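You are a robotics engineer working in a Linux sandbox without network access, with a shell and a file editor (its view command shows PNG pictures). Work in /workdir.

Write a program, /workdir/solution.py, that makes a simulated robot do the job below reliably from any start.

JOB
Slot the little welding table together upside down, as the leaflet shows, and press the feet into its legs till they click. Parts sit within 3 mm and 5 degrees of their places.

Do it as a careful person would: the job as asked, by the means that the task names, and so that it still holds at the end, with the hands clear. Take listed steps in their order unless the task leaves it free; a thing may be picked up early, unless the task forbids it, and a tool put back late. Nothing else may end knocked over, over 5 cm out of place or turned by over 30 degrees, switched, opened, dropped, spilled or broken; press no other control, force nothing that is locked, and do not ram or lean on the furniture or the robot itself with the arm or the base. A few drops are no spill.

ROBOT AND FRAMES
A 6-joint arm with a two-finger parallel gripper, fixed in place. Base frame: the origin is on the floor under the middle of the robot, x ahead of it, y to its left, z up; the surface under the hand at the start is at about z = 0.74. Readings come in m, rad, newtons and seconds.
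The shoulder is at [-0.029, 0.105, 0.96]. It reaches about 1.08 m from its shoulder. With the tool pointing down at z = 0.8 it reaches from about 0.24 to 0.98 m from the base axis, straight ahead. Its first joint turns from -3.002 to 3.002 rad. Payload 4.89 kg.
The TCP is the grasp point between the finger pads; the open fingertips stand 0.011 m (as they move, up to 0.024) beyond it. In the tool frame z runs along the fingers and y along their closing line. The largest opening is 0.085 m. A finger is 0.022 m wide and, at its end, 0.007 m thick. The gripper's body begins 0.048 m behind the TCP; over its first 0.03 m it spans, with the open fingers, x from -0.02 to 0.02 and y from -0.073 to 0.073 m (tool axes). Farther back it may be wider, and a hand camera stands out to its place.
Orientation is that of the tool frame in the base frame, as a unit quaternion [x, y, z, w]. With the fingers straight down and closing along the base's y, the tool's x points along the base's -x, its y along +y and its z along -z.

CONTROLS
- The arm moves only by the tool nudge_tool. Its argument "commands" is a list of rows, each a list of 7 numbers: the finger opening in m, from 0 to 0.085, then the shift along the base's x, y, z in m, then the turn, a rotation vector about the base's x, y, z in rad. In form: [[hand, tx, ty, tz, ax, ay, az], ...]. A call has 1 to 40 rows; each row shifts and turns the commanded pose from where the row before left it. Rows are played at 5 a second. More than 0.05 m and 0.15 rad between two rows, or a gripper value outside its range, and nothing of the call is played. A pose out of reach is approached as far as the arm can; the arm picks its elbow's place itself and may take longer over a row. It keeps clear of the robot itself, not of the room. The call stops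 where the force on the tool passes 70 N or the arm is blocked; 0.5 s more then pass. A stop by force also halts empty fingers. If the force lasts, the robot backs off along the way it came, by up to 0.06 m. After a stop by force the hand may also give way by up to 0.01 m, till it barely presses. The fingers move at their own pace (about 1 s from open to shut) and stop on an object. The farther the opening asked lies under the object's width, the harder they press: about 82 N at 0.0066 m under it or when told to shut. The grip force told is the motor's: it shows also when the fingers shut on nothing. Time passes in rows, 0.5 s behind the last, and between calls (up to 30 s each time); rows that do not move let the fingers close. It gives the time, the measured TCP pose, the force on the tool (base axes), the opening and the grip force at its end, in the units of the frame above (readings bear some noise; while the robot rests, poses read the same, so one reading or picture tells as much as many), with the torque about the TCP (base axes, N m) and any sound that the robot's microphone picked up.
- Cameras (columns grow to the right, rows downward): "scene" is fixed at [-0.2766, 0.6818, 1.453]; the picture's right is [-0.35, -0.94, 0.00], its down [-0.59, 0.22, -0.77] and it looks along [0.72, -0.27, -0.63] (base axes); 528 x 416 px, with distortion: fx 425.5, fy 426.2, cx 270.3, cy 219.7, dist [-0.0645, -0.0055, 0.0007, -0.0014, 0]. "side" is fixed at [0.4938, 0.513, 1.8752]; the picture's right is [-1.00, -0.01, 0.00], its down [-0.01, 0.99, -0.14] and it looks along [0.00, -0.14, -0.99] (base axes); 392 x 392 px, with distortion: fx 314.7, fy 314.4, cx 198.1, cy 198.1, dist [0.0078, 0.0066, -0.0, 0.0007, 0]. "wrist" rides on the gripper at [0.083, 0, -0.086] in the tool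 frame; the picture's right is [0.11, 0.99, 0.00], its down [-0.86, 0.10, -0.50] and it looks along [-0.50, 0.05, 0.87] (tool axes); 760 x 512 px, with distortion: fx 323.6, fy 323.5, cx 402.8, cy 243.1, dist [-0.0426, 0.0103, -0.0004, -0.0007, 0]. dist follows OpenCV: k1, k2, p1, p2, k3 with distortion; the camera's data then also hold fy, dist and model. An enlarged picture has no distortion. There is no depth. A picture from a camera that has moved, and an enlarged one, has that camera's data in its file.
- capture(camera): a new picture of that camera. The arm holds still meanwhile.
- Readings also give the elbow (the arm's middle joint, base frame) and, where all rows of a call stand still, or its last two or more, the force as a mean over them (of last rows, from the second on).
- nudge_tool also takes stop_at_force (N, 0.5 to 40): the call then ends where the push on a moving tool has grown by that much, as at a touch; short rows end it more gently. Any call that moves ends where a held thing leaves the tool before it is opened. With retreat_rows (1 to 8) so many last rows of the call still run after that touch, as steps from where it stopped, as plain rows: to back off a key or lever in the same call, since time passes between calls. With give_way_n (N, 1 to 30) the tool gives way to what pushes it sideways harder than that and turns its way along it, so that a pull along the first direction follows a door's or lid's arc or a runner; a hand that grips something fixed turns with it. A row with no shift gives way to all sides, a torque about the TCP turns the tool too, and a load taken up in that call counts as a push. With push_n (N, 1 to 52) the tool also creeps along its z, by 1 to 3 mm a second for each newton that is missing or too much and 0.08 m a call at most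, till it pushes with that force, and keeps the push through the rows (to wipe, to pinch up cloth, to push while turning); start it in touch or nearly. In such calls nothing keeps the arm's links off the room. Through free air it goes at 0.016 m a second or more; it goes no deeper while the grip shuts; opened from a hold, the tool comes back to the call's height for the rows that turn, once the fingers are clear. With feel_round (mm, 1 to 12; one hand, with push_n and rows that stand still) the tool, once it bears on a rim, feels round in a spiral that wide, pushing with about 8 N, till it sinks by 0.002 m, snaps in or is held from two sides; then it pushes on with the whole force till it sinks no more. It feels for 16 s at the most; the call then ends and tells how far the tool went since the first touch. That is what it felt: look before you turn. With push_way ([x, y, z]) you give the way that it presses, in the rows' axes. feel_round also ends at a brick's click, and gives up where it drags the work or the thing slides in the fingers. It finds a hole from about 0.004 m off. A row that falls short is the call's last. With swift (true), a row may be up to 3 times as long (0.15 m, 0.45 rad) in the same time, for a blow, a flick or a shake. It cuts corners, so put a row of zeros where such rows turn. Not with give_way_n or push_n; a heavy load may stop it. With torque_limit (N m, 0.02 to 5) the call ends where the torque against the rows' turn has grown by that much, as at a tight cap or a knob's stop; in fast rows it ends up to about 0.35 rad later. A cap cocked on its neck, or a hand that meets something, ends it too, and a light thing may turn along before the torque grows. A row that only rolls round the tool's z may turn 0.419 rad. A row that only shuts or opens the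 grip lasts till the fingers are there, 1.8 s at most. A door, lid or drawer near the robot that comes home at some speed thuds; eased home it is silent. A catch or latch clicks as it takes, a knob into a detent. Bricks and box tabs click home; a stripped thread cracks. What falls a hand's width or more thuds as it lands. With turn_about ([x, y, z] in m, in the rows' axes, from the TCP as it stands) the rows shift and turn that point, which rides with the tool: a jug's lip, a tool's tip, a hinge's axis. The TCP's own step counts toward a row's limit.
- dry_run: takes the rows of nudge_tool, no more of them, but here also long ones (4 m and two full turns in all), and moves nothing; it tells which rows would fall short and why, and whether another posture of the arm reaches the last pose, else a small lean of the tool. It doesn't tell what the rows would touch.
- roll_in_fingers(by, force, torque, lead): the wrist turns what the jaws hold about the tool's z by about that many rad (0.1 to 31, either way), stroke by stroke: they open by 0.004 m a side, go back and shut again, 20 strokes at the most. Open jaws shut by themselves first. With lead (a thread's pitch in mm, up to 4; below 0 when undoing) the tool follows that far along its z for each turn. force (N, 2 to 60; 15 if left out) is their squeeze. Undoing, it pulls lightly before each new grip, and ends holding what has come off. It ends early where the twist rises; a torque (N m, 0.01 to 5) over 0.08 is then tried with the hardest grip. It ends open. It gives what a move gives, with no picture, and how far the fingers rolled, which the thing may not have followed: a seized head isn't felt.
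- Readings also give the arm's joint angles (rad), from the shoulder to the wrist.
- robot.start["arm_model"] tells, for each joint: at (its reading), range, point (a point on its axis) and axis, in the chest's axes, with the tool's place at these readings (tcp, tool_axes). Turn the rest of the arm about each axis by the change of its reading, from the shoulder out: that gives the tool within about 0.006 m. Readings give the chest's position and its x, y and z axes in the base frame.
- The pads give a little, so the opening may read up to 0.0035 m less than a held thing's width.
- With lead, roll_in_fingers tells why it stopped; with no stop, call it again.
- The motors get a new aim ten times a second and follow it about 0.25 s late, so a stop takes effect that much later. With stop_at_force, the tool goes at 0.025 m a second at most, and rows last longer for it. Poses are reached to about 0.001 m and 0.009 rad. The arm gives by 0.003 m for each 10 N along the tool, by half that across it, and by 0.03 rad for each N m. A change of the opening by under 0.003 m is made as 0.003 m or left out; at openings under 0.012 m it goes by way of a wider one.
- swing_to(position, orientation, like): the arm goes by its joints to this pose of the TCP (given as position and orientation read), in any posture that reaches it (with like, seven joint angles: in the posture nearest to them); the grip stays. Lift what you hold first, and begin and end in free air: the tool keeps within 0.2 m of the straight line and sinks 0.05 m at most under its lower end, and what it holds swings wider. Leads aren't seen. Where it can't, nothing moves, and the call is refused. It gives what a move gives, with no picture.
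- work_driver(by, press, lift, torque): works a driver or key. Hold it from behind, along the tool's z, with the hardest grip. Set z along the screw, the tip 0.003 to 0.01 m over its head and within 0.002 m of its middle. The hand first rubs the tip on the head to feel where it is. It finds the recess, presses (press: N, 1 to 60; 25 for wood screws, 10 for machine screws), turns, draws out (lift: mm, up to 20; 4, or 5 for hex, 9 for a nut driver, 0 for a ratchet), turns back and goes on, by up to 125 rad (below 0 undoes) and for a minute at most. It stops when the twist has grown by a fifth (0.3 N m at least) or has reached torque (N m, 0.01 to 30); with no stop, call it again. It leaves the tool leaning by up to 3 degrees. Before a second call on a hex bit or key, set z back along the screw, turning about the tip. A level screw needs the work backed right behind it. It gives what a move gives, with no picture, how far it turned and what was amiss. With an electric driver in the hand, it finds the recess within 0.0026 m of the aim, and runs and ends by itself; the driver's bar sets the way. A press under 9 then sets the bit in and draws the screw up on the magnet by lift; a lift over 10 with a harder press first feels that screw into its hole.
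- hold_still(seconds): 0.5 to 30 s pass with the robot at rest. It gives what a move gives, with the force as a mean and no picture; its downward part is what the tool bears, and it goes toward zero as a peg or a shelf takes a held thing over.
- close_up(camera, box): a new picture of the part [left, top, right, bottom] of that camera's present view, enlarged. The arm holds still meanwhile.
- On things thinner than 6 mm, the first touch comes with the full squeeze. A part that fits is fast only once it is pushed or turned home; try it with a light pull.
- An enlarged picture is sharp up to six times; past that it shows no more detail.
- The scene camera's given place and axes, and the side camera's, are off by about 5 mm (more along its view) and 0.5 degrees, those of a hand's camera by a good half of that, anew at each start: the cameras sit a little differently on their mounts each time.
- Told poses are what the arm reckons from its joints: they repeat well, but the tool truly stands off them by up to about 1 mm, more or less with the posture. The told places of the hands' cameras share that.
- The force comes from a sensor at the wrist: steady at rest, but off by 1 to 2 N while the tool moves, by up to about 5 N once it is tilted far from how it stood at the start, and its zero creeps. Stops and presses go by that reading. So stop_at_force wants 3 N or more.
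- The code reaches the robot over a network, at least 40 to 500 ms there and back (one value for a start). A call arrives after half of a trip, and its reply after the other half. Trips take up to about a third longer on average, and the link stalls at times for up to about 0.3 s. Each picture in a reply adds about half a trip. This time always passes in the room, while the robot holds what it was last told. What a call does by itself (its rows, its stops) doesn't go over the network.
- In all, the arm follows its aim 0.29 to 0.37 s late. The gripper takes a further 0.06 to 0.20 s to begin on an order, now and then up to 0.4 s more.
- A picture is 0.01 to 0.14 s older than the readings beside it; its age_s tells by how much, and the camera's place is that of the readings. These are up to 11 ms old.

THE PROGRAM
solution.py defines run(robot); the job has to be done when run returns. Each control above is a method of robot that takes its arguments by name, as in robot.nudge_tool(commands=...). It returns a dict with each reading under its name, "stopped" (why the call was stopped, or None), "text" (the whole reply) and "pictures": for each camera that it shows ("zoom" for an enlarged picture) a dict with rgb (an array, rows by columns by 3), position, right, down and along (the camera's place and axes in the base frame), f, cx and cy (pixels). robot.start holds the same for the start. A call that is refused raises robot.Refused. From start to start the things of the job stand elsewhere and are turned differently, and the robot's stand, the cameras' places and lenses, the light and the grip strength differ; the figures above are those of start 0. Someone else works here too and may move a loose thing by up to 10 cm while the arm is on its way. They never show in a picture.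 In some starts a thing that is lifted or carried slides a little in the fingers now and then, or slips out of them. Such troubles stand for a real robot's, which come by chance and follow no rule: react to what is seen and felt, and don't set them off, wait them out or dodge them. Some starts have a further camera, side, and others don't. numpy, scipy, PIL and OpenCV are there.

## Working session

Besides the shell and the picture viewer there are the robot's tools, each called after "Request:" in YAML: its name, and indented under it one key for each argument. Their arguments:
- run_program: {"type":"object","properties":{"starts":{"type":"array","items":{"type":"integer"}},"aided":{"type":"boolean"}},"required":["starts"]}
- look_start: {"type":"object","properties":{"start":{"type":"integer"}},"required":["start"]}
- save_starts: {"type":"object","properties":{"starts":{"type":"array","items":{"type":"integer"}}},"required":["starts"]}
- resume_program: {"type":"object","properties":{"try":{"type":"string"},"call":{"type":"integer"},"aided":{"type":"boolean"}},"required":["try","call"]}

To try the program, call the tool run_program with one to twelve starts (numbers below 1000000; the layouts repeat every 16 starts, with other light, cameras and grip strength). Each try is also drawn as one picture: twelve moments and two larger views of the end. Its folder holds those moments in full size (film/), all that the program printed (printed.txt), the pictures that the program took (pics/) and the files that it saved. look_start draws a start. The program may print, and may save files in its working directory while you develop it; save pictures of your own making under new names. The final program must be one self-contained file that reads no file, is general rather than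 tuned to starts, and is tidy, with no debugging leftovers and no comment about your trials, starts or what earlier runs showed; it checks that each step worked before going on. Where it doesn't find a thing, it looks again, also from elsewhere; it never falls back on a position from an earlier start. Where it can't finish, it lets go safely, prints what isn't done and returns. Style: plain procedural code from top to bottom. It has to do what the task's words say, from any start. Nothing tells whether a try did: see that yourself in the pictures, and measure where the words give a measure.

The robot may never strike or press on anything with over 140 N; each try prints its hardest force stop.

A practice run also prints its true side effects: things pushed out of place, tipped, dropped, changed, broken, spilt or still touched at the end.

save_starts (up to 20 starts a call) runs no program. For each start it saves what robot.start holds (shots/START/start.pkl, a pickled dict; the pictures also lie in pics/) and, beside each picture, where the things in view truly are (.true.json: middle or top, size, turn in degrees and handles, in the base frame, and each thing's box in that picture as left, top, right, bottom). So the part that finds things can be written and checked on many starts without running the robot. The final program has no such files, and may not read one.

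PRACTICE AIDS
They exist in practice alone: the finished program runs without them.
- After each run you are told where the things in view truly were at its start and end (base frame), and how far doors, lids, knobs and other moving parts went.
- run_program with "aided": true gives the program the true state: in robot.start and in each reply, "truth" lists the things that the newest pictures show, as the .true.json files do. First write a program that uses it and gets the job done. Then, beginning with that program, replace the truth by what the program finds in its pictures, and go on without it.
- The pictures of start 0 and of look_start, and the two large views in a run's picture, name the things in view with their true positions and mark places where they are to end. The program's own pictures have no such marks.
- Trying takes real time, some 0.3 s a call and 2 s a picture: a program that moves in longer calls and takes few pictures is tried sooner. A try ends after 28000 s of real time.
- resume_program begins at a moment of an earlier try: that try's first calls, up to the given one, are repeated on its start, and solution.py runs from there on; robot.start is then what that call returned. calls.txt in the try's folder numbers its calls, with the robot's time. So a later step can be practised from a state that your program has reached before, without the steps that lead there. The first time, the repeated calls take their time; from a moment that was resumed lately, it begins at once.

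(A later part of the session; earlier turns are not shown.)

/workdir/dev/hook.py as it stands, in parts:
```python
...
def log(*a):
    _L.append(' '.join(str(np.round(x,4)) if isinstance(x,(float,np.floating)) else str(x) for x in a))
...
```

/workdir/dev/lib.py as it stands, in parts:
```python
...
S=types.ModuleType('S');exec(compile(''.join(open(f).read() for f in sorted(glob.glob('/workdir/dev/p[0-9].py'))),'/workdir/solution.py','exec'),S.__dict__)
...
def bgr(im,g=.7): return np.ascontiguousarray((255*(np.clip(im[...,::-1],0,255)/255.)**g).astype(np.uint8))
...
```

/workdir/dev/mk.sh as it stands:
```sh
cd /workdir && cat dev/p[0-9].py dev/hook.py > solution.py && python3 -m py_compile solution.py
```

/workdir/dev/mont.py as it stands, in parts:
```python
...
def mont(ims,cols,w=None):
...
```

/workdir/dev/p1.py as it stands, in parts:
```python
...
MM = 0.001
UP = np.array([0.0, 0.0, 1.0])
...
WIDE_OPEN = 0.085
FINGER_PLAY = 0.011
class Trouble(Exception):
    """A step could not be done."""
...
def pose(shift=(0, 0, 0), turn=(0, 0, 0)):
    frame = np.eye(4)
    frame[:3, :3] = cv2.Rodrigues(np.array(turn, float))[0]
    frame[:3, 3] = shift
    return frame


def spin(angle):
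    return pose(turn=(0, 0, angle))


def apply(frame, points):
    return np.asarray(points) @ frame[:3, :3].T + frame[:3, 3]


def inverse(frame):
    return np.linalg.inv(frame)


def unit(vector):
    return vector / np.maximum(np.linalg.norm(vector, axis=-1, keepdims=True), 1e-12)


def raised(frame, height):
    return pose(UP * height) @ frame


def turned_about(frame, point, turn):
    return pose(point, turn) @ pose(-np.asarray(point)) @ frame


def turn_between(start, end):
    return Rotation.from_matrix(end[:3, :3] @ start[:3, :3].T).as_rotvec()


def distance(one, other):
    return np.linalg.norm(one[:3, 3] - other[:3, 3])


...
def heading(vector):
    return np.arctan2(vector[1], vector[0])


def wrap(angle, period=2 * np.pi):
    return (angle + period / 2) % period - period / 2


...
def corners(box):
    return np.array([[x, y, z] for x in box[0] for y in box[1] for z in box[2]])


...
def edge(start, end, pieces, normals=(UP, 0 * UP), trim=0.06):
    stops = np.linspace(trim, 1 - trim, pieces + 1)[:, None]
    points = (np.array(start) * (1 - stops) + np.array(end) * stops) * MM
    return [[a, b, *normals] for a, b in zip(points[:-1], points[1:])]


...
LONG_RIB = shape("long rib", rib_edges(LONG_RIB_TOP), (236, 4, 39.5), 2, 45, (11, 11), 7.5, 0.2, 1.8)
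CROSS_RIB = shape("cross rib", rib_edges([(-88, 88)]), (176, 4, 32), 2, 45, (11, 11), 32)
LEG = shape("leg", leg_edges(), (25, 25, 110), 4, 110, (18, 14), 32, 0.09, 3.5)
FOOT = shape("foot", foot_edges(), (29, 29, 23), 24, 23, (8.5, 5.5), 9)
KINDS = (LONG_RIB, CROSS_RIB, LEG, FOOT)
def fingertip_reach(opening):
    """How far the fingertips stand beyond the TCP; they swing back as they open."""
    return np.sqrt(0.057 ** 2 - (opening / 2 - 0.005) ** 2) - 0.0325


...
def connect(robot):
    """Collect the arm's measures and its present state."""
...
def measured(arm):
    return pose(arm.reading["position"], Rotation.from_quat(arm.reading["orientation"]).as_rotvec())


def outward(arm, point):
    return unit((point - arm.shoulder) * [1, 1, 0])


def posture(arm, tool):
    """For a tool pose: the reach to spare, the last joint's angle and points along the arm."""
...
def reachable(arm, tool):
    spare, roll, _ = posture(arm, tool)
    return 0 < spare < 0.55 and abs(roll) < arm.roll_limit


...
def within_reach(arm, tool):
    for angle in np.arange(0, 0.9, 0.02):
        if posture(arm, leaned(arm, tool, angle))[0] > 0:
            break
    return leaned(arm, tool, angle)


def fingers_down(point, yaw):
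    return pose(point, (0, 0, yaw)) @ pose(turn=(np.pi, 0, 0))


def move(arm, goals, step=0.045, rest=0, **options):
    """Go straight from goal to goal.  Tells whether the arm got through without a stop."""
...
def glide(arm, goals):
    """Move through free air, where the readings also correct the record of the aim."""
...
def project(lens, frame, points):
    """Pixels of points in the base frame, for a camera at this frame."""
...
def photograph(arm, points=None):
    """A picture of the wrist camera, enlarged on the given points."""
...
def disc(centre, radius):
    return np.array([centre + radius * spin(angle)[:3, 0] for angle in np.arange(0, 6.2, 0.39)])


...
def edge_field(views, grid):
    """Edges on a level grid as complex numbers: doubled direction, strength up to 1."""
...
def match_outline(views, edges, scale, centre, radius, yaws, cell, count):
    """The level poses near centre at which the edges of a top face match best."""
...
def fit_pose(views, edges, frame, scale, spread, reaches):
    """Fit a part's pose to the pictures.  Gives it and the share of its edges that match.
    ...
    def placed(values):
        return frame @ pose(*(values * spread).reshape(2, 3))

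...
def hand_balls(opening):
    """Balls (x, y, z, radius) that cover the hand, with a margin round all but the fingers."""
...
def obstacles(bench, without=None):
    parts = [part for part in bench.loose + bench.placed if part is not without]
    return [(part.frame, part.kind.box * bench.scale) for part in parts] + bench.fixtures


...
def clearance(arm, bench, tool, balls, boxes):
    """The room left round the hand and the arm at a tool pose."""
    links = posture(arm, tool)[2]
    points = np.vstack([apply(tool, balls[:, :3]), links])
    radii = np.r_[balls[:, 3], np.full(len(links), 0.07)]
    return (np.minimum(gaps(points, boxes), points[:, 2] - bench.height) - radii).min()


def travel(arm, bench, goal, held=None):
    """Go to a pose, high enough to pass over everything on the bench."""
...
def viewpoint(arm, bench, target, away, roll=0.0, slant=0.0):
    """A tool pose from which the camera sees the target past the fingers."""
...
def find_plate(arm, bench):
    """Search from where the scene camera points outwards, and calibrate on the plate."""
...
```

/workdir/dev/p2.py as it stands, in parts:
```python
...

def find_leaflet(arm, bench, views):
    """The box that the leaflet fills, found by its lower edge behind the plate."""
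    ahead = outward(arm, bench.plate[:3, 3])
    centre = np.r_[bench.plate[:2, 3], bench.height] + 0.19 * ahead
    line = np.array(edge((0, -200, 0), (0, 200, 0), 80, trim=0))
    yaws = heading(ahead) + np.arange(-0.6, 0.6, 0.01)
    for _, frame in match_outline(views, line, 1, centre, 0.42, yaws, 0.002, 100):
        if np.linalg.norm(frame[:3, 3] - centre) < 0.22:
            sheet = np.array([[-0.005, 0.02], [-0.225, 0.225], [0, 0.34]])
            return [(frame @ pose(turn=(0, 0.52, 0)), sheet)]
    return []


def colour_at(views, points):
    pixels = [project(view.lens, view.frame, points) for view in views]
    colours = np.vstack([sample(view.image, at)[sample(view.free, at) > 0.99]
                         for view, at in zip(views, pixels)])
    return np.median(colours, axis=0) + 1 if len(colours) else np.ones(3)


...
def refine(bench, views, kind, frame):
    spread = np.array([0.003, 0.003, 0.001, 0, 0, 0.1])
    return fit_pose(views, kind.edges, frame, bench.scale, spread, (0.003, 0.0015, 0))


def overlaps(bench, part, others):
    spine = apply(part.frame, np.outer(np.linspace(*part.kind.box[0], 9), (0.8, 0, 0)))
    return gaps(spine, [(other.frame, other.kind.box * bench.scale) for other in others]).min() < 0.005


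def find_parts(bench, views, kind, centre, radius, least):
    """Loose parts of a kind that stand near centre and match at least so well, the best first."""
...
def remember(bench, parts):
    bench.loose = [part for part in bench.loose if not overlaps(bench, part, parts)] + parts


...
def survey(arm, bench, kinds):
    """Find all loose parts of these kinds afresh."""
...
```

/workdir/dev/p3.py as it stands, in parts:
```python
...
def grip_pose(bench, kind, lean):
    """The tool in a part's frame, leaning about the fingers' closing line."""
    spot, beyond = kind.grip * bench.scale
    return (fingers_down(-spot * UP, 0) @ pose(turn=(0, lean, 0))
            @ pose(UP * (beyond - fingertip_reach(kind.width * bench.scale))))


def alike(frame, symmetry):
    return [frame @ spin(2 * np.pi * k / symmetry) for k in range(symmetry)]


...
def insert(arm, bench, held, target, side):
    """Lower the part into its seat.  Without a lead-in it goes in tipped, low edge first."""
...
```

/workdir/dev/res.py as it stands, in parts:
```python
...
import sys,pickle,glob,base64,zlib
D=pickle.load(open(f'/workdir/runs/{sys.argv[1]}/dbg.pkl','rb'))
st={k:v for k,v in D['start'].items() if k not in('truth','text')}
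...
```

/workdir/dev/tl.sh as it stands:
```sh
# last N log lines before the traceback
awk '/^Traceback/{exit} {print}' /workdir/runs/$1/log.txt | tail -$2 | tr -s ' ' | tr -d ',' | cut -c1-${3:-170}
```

View /tmp/a.png

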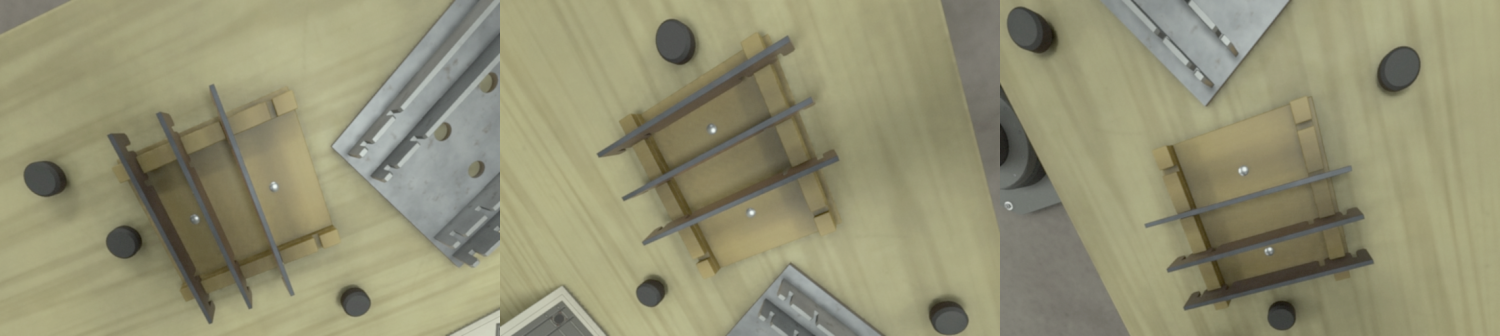

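```bash
cd /workdir && cat >> dev/lib.py <<'E'
_load=load
def load(d):
    arm,b,V,T=_load(d)
    for p in getattr(b,'loose',[])+getattr(b,'placed',[]): p.kind=[k for k in S.KINDS if k.name==p.kind.name][0]
    return arm,b,V,T
E
python3 - <<'E'
import sys;sys.path.insert(0,'dev');from lib import *
arm,b,V,T=load('runs/009_start4')
for p in b.loose:
  if p.kind is S.LEG:
    print(p.frame[:3,3],S.apply(S.inverse(b.fixtures[1][0]),p.frame[:3,3]))
    balls=S.hand_balls(.035)
    for f in S.alike(p.frame,4):
        print(round(S.wrap(S.heading(f[:3,0])-S.heading(S.outward(arm,f[:3,3]))),2),[(round(l,1),*[round(float(x),3) for x in S.posture(arm,f@S.grip_pose(b,S.LEG,l))[:2]],round(float(S.clearance(arm,b,f@S.grip_pose(b,S.LEG,l),balls,S.obstacles(b,p))),3)) for l in(-.9,-.6,-.4,.4,.6,.9) if S.posture(arm,f@S.grip_pose(b,S.LEG,l))[0]>-.02])
cv2.imwrite('/tmp/a.png',mont([bgr(v.lens['rgb'])[::-1,::-1] for v in V[-3:]],3,500))
E
```

```text
[0.47 0.93 0.86] [-0.01  0.24  0.12]
-0.42 [(0.4, -0.02, -2.843, 0.0), (0.6, 0.014, -2.859, 0.0), (0.9, 0.043, -2.911, -0.013)]
1.15 []
2.72 [(-0.9, 0.043, 0.23, -0.013), (-0.6, 0.014, 0.283, 0.0), (-0.4, -0.02, 0.298, 0.0)]
-1.99 []
```

View /tmp/a.png

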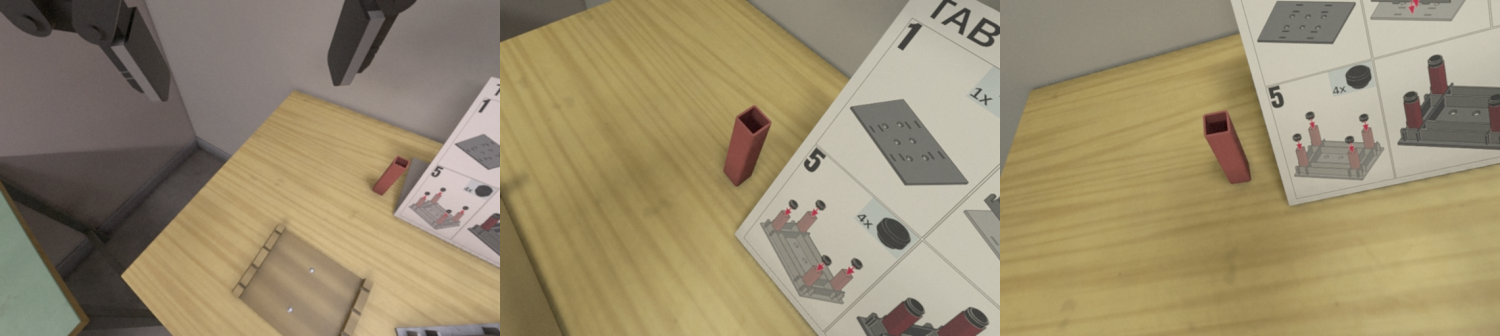

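```bash
cd /workdir && python3 - <<'E'
s=open('dev/p2.py').read()
a=s.index("def find_leaflet");b=s.index("def colour_at")
s=s[:a]+'''def leaflet_sides(views, sheet):
    """How clearly two side edges show in the plane of the sheet, and where."""
    across, up = np.meshgrid(np.linspace(-0.26, 0.26, 261), np.arange(0.01, 0.22, 0.002))
    strength = edge_field(views, apply(sheet, np.dstack([0 * up, across, up]))).real.mean(0)
    sides = [np.argmax(strength * (across[0] * sign > 0.16)) for sign in (-1, 1)]
    return strength[sides].sum(), across[0, sides]


def find_leaflet(arm, bench, views):
    """The box that the leaning leaflet fills, found by its lower edge behind the plate."""
    ahead = outward(arm, bench.plate[:3, 3])
    centre = np.r_[bench.plate[:2, 3], bench.height] + 0.19 * ahead
    line = np.array(edge((0, -200, 0), (0, 200, 0), 80, trim=0))
    yaws = heading(ahead) + np.arange(-0.6, 0.6, 0.01)
    for _, frame in match_outline(views, line, 1, centre, 0.42, yaws, 0.002, 100):
        if np.linalg.norm(frame[:3, 3] - centre) < 0.22:
            sheet = max((frame @ pose(turn=(0, lean, 0)) for lean in np.arange(0.3, 0.7, 0.02)),
                        key=lambda sheet: leaflet_sides(views, sheet)[0])
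            sides = leaflet_sides(views, sheet)[1] + (-0.005, 0.005)
            return [(sheet, np.array([(-0.005, 0.02), sides, (0, 0.34)]))]
    return []


'''+s[b:]
open('dev/p2.py','w').write(s)
E
python3 - <<'E'
import sys;sys.path.insert(0,'dev');from lib import *
ims=[]
for d in sorted(glob.glob('runs/009*'))+['runs/007_start14','runs/007_start22']:
    arm,b,V,T=load(d);W=V[5:8] if '009' in d else [V[i] for i in(5,8,10)]
    (F,box),=S.find_leaflet(arm,b,W);print(d,np.arccos(F[2,2]).round(2),box[1]*1000,S.leaflet_sides(W,F)[0].round(2))
    v=W[1];im=bgr(v.image);P=S.project(v.lens,v.frame,S.apply(F,[(0,box[1,0],0),(0,box[1,1],0),(0,box[1,1],.34),(0,box[1,0],.34)]))
    cv2.polylines(im,[P.astype(np.int32)],True,(0,0,255),1);ims.append(im[::-1,::-1][:380,120:650])
cv2.imwrite('/tmp/a.png',mont(ims,4,380))
E
```

```text
runs/009_start0 0.5 [-207.  203.] 1.8
runs/009_start10 0.52 [-221.  213.] 1.88
runs/009_start2 0.5 [-191.  209.] 1.72
runs/009_start3 0.48 [-203.  201.] 1.41
runs/009_start4 0.5 [-209.  201.] 1.77
runs/009_start9 0.5 [-211.  209.] 1.2
runs/007_start14 0.5 [-223.  243.] 1.84
runs/007_start22 0.52 [-203.  211.] 1.72
```

View /tmp/a.png

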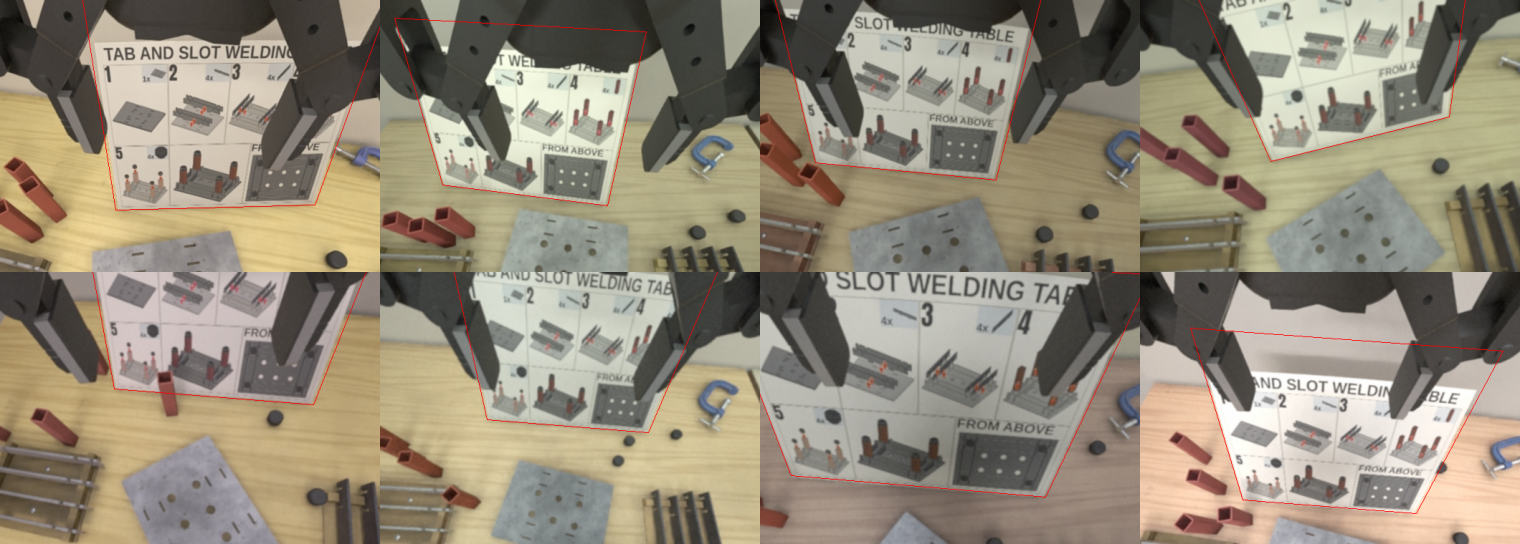

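```bash
cd /workdir && sed -i 's/sides, (0, 0.34)\]))\]/sides, (0, 0.78 * np.ptp(sides))]))]/' dev/p2.py && sed -i '/^    arm.opening = WIDE_OPEN$/d' dev/p2.py && cat > dev/p3.py <<'E'


# ---------------------------------------------------------------- picking

def grips(bench, kind):
    """The ways to hold a part for fitting: a cost and the tool in the part's frame."""
    spot, beyond = kind.grip * bench.scale
    depth = pose(UP * (beyond - fingertip_reach(kind.width * bench.scale)))
    shifts = (0, 0.02, -0.02, 0.04, -0.04, 0.055, -0.055) if kind.symmetry == 2 else (0,)
    return [(abs(lean) + 8 * abs(shift),
             fingers_down((shift, 0, -spot), 0) @ pose(turn=(0, lean, 0)) @ depth)
            for lean in np.arange(-10, 11) * 0.1 for shift in shifts]


def alike(frame, symmetry):
    return [frame @ spin(2 * np.pi * k / symmetry) for k in range(symmetry)]


def drawn_back(tool, length):
    """The tool moved as nearly upward as it can be without a finger meeting the part."""
    return pose(length * unit(UP - tool[:3, 1] * tool[2, 1])) @ tool


def ease(arm, bench, tool, balls, boxes):
    """How good a tool pose is to work at and to get to; below 0 it will not do."""
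    way = [drawn_back(tool, length) for length in (0, 0.045, 0.09)]
    room = 0.006 if reachable(arm, way[0]) and reachable(arm, way[1]) else 0
    for place in way:
        if room > 0:
            room = min(room, clearance(arm, bench, place, balls, boxes))
    return room / 0.006 - 0.1 - 0.03 * abs(posture(arm, tool)[1])


def plan_pick(arm, bench, seat):
    """Choose the part, the grip and the way round that leave the most room at both ends."""
    kind, best = seat.kind, None
    balls = hand_balls(kind.width * bench.scale + FINGER_PLAY)
    for cost, grip in sorted(grips(bench, kind), key=lambda way: way[0]):
        if best and best.merit > 1.75 - cost:
            break
        boxes = obstacles(bench, seat.base)
        at_seat, target = max(((ease(arm, bench, frame @ grip, balls, boxes), frame)
                               for frame in alike(seat.frame, min(kind.symmetry, 4))),
                              key=lambda choice: choice[0])
        for part in bench.loose:
            for frame in alike(part.frame, kind.symmetry) if part.kind is kind and at_seat > 0 else []:
                at_part = ease(arm, bench, frame @ grip, balls, obstacles(bench, part))
                merit = at_part + at_seat - cost
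                if at_part > 0 and (not best or merit > best.merit):
                    best = SimpleNamespace(part=part, frame=frame, grip=grip, target=target, merit=merit)
    return best


def set_fingers(arm, opening):
    arm.opening = opening
    move(arm, [], rest=3)


def squeeze(arm, width):
    set_fingers(arm, max(0, width - 0.009))
    return holds(arm, width)


def holds(arm, width):
    return abs(arm.reading["grip_width"] - 0.97 * width) < 0.0015 + 0.06 * width


def overhead(arm, bench, tool):
    """The tool lifted to where its fingers are above all that stands on the bench."""
    return within_reach(arm, raised(tool, max(0, bench.height + 0.17 - tool[2, 3])))


def let_go(arm, bench, width):
    """Take the load off, open the fingers a little, rise clear and open them wide."""
    move(arm, [raised(arm.aim, measured(arm)[2, 3] - arm.aim[2, 3] - MM)])
    set_fingers(arm, min(max(width, arm.reading["grip_width"]) + FINGER_PLAY, WIDE_OPEN))
    move(arm, [drawn_back(arm.aim, 0.045)], step=0.015)
    glide(arm, [overhead(arm, bench, arm.aim)])
    set_fingers(arm, WIDE_OPEN)


def look_at(arm, bench, kind, frame):
    """Where a part is that should be at this frame, or None if it is not there."""
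    view = photograph(arm, disc(frame[:3, 3], kind.box[0, 1] + 0.03))
    found, matched = refine(bench, [view], kind, frame)
    log('look',matched,(inverse(frame)@found)[:3,3]*1000)
    return found if matched > 0.45 else None


def new_legs(arm, bench):
    """Tells whether a leg has turned up near the hand, where it could be knocked over."""
    legs = find_parts(bench, [photograph(arm)], LEG, arm.aim[:3, 3], 0.22, 0.65)
    new = [leg for leg in legs if not overlaps(bench, leg, bench.loose)]
    if new: log('NEWLEG',[(l.frame[:3,3],l.merit) for l in new])
    remember(bench, new)
    return bool(new)


def take_hold(arm, bench, frame, grip, width):
    """Bring the open fingers to a part and shut them.  Gives its frame in the tool's, or None."""
    if move(arm, [frame @ grip], step=0.004, rest=2, stop_at_force=6) and squeeze(arm, width):
        in_hand = inverse(grip)
        in_hand[[0, 2], 3] = (inverse(measured(arm)) @ frame)[[0, 2], 3]
        return in_hand
    return None


def pick(arm, bench, plan):
    """Take the planned part.  Gives it with its frame in the tool's, or None."""
    kind, width = plan.part.kind, plan.part.kind.width * bench.scale
    travel(arm, bench, overhead(arm, bench, drawn_back(plan.frame @ plan.grip, 0.045)))
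    frame = look_at(arm, bench, kind, plan.frame)
    if frame is None or new_legs(arm, bench):
        return None
    set_fingers(arm, width + FINGER_PLAY)
    above = drawn_back(frame @ plan.grip, 0.045)
    glide(arm, [above])
    in_hand = take_hold(arm, bench, frame, plan.grip, width)
    if in_hand is None:
        let_go(arm, bench, width)
        return None
    bench.loose = [part for part in bench.loose if part is not plan.part]
    move(arm, [above], step=0.01)
    return SimpleNamespace(kind=kind, frame=in_hand, width=width, grip=plan.grip)


# ---------------------------------------------------------------- fitting

def seats(bench, kind):
    """Where the parts of a kind belong, in the order in which they are put in."""
    if kind is FOOT:
        return [SimpleNamespace(kind=kind, base=leg, side=0 * UP, frame=raised(leg.frame, 0.014 * bench.scale))
                for leg in bench.placed if leg.kind is LEG]
    if kind is LONG_RIB:
        places = [((0, y, 32), 0, (0, np.sign(y), 0)) for y in (46, 76, -46, -76)]
    elif kind is CROSS_RIB:
        places = [((x, 0, 32), np.pi / 2, (0, 0, 0)) for x in (76, 106, -76, -106)]
    else:
        places = [((91 * x, 61 * y, 110), 0, (-x, -y, 0)) for x in (1, -1) for y in (1, -1)]
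    return [SimpleNamespace(kind=kind, base=None, side=bench.plate[:3, :3] @ side,
                            frame=bench.plate @ pose(np.array(top) * MM * bench.scale, UP * yaw))
            for top, yaw, side in places]


def offering(bench, held, target, shift, tilt=(0, 0, 0)):
    """The tool pose that holds the part so far from its seat, tipped about its underside."""
    underside = apply(target, UP * held.kind.box[2, 0] * bench.scale)
    return pose(shift) @ turned_about(target, underside, tilt) @ inverse(held.frame)


def offset_from_seat(arm, bench, held, target):
    underside = UP * held.kind.box[2, 0] * bench.scale
    return apply(measured(arm) @ held.frame, underside) - apply(target, underside)


def look_in_hand(arm, bench, held):
    """Measure how the part sits between the fingers; it may have slid."""
    kind, frame = held.kind, measured(arm) @ held.frame
    view = photograph(arm, apply(frame, corners(kind.box * bench.scale + [-0.015, 0.015])))
    spread = np.array([0.004, 0.0006, 0.003, 0.004, 0.02, 0.004])
    best, frame = 0.35, view.tool @ held.frame
    for slide in np.arange(-0.003, kind.grip.sum(), 0.003):
        guess = raised(view.tool @ held.frame, -slide)
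        found, matched = fit_pose([view], kind.edges, guess, bench.scale, spread, (0.004, 0.002, 0.001, 0.0005, 0))
        merit = matched + 0.15 * (abs(slide) < MM)
        if merit > best:
            best, frame = merit, found
    d=inverse(view.tool@held.frame)@frame;log('inhand',best,d[:3,3]*1000,turn_between(np.eye(4),d)*1000,'T',truth_near(kind,frame,bench))
    held.frame = inverse(view.tool) @ frame
    return best > 0.35


def grip_afresh(arm, bench, held, target):
    """Rest the part on its seat, loosen the fingers and take it again as planned."""
    move(arm, [offering(bench, held, target, -0.004 * UP)], step=0.002, stop_at_force=4)
    resting = raised(target, offset_from_seat(arm, bench, held, target)[2])
    log('REGRIP',offset_from_seat(arm, bench, held, target)*1000)
    set_fingers(arm, max(held.width + 0.005, 0.012))
    move(arm, [resting @ held.grip], step=0.004, rest=2, stop_at_force=6)
    squeeze(arm, held.width)
    held.frame = inverse(measured(arm)) @ resting


def insert(arm, bench, held, target, side):
    """Lower the part into its seat.  Without a lead-in it goes in tipped, low edge first."""
    kind, rim = held.kind, held.kind.depth * bench.scale
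    tilt = np.cross(UP, side) * kind.tilt

    def at(across, height, tipped=1.0):
        return offering(bench, held, target, side * across + UP * height, tilt * tipped)

    move(arm, [at(-0.002, rim + 0.007)], rest=2, stop_at_force=8)
    if kind.tilt:
        move(arm, [at(-0.002, rim - 0.004)], step=0.001, stop_at_force=4)
        touch = offset_from_seat(arm, bench, held, target)[2]
        log('touch',(touch-rim)*1000)
        low = max(touch - 0.003, rim - 0.005)
        sweep = [at(-0.002, low + 0.001), at(kind.sweep, low), at(kind.sweep / 2, low - 0.002)]
        righting = [at(0, low - 0.003, tipped) for tipped in (0.8, 0.6, 0.4, 0.2, 0)]
        if not (move(arm, sweep, step=0.001) and move(arm, righting)):
            return False
    move(arm, [at(0, -0.012, 0)], step=0.002, stop_at_force=20)
    log('pushed',offset_from_seat(arm, bench, held, target)*1000)
    return holds(arm, held.width) and offset_from_seat(arm, bench, held, target)[2] < 0.0025


def press_till_click(arm):
    """Push straight down, a little harder each time, until the click is heard."""
    for _ in range(20):
        if "snap" in arm.heard or "click" in arm.heard:
            log('click',arm.reading["ft_force"])
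            return True
        if arm.reading["ft_force"][2] > 58:
            break
        move(arm, [raised(arm.aim, -0.002)], rest=1)
    log('NOCLICK',arm.reading["ft_force"])
    return False


def carry_and_insert(arm, bench, held, target, side):
    hover = UP * (held.kind.depth * bench.scale + 0.008)
    travel(arm, bench, offering(bench, held, target, hover + 0.03 * UP), held)
    for attempt in range(4):
        if holds(arm, held.width):
            move(arm, [offering(bench, held, target, hover)], rest=2, stop_at_force=6)
        if not holds(arm, held.width):
            return False
        seen = look_in_hand(arm, bench, held)
        if attempt == 2 or attempt == 0 and (not seen or distance(held.frame, inverse(held.grip)) > 0.007):
            grip_afresh(arm, bench, held, target)
        elif insert(arm, bench, held, target, side):
            return True
        move(arm, [raised(arm.aim, hover[2] - offset_from_seat(arm, bench, held, target)[2])], step=0.008)
    return False


def fit_part(arm, bench, seat):
    kind = seat.kind
    arm.heard = ""
    for attempt in range(3):
        plan = plan_pick(arm, bench, seat)
        log('PLAN',kind.name,plan and np.r_[plan.merit,plan.frame[:3,3]*1000,plan.grip[0,2],plan.grip[0,3]*1000])
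        held = plan and pick(arm, bench, plan)
        if not held:
            survey(arm, bench, [kind])
            continue
        if not (holds(arm, held.width) and carry_and_insert(arm, bench, held, plan.target, seat.side)):
            dropped(arm, bench, held)
        if kind is FOOT:
            press_till_click(arm)
        let_go(arm, bench, held.width)
        frame = look_at(arm, bench, kind, seat.frame)
        bench.placed.append(SimpleNamespace(kind=kind, frame=seat.frame))
        new_legs(arm, bench)
        return
    raise Trouble("no part")


def dropped(arm, bench, held):
    p=arm.aim[:3,3].copy();n=_X['n'];print('DROP',held.kind.name,'call',n,p,round(p[2]-bench.height,3),arm.reading['grip_width'])
    let_go(arm,bench,held.width);p[2]=bench.height+.02
    for roll,slant in((0,0),(-1.5,.3),(1.5,-.3)):
        travel(arm,bench,viewpoint(arm,bench,p,.36,roll,slant));photograph(arm,disc(p,.2))
    print([(t['centre'],t['tilt'],t['foot_top_z']) for t in _X['truth'] if t['tilt']>2])
    raise Trouble("dropped")


def truth_near(kind,frame,bench):
    c=apply(frame,kind.box.mean(1)*bench.scale);T=[t for t in _X.get('truth') or [] if kind.name in t['name']]
    if not T: return ''
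    t=min(T,key=lambda t:np.linalg.norm(t['centre']-c));return np.r_[(t['centre']-c)@frame[:3,:3]*1000,t['tilt']].round(1)


def run(robot):
    arm = connect(robot)
    bench = SimpleNamespace(loose=[], placed=[], fixtures=[])
    views = find_plate(arm, bench)
    bench.steel = colour_at(views, apply(bench.plate, disc(0 * UP, 0.07)))
    survey(arm, bench, KINDS)
    for part in bench.loose:
        log(part.kind.name,part.frame[:3,3]*1000,np.degrees(heading(part.frame[:3,0])),part.merit)
        if part.kind.symmetry == 2:
            rack = [part.kind.box[0] * 0.9, (-0.03, 0.03), (-0.045, -0.03)]
            bench.fixtures.append((part.frame, np.array(rack) * bench.scale))
    for kind in KINDS:
        for seat in seats(bench, kind):
            fit_part(arm, bench, seat)
    travel(arm, bench, viewpoint(arm, bench, bench.plate[:3, 3], 0.4))
E
cat > dev/sm.py <<'E'
"""short summary of runs: sm.py GLOB"""
import sys,glob,re,numpy as np
num=lambda l:[float(x) for x in re.findall(r'-?\d+\.?\d*(?:e[-+]?\d+)?',l)]
for d in sorted(glob.glob('/workdir/runs/'+sys.argv[1]+'*'),key=lambda d:(d.split('_')[0],int(d.split('start')[1]))):
    L=open(d+'/log.txt').read().split('\n');o=[];n=0;kind='';plans=0;cl=[];grip=0
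    for l in L:
        v=num(l)
        if l.startswith('  #'):
            n=int(v[0])
            if 'passed its limit' in l or 'blocked' in l or 'left the tool' in l or 'out of reach' in l or ('heard' in l and 'snap' not in l): o.append(f'#{n} '+l[l.rindex(']')+1:][:75] if 'reach' not in l else f'#{n} reach')
            if len(v)>13: grip=max(grip,v[13])
        elif l.startswith('PLAN'):
            kind=l[5:8];plans+=1
            if not v or v[0]<1.2: o.append(f'#{n} plan {kind} {v and (v[0],v[4],round(v[5]))}')
        elif l.startswith('look') and (v[0]<.6 or max(map(abs,v[1:]))>2): o.append(f'#{n} look {kind} {np.round(v,1).tolist()}')
        elif l.startswith('inhand') and (v[0]<.6 or max(map(abs,v[1:4]))>2.5 or abs(v[5])>30 or v[7:] and max(map(abs,v[7:]))>3.2): o.append(f'#{n} hand {kind} {v[0]:.2f} x{v[1]:.1f} z{v[3]:.1f} p{v[5]:.0f} T{v[7:]}')
        elif l.startswith('pushed') and abs(v[2])>2: o.append(f'#{n} pushed {kind} {v[2]}')
        elif l.startswith('click'): cl.append(round(v[2]))
        elif re.match('[A-Z]{4}',l): o.append(f'#{n} '+re.sub(' +',' ',l)[:110])
    print(d.split('/')[-1],'plans',plans,'grip',grip,'clicks',cl,'|',' | '.join(o))
E
sh dev/mk.sh
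```

```text
(no output)
```

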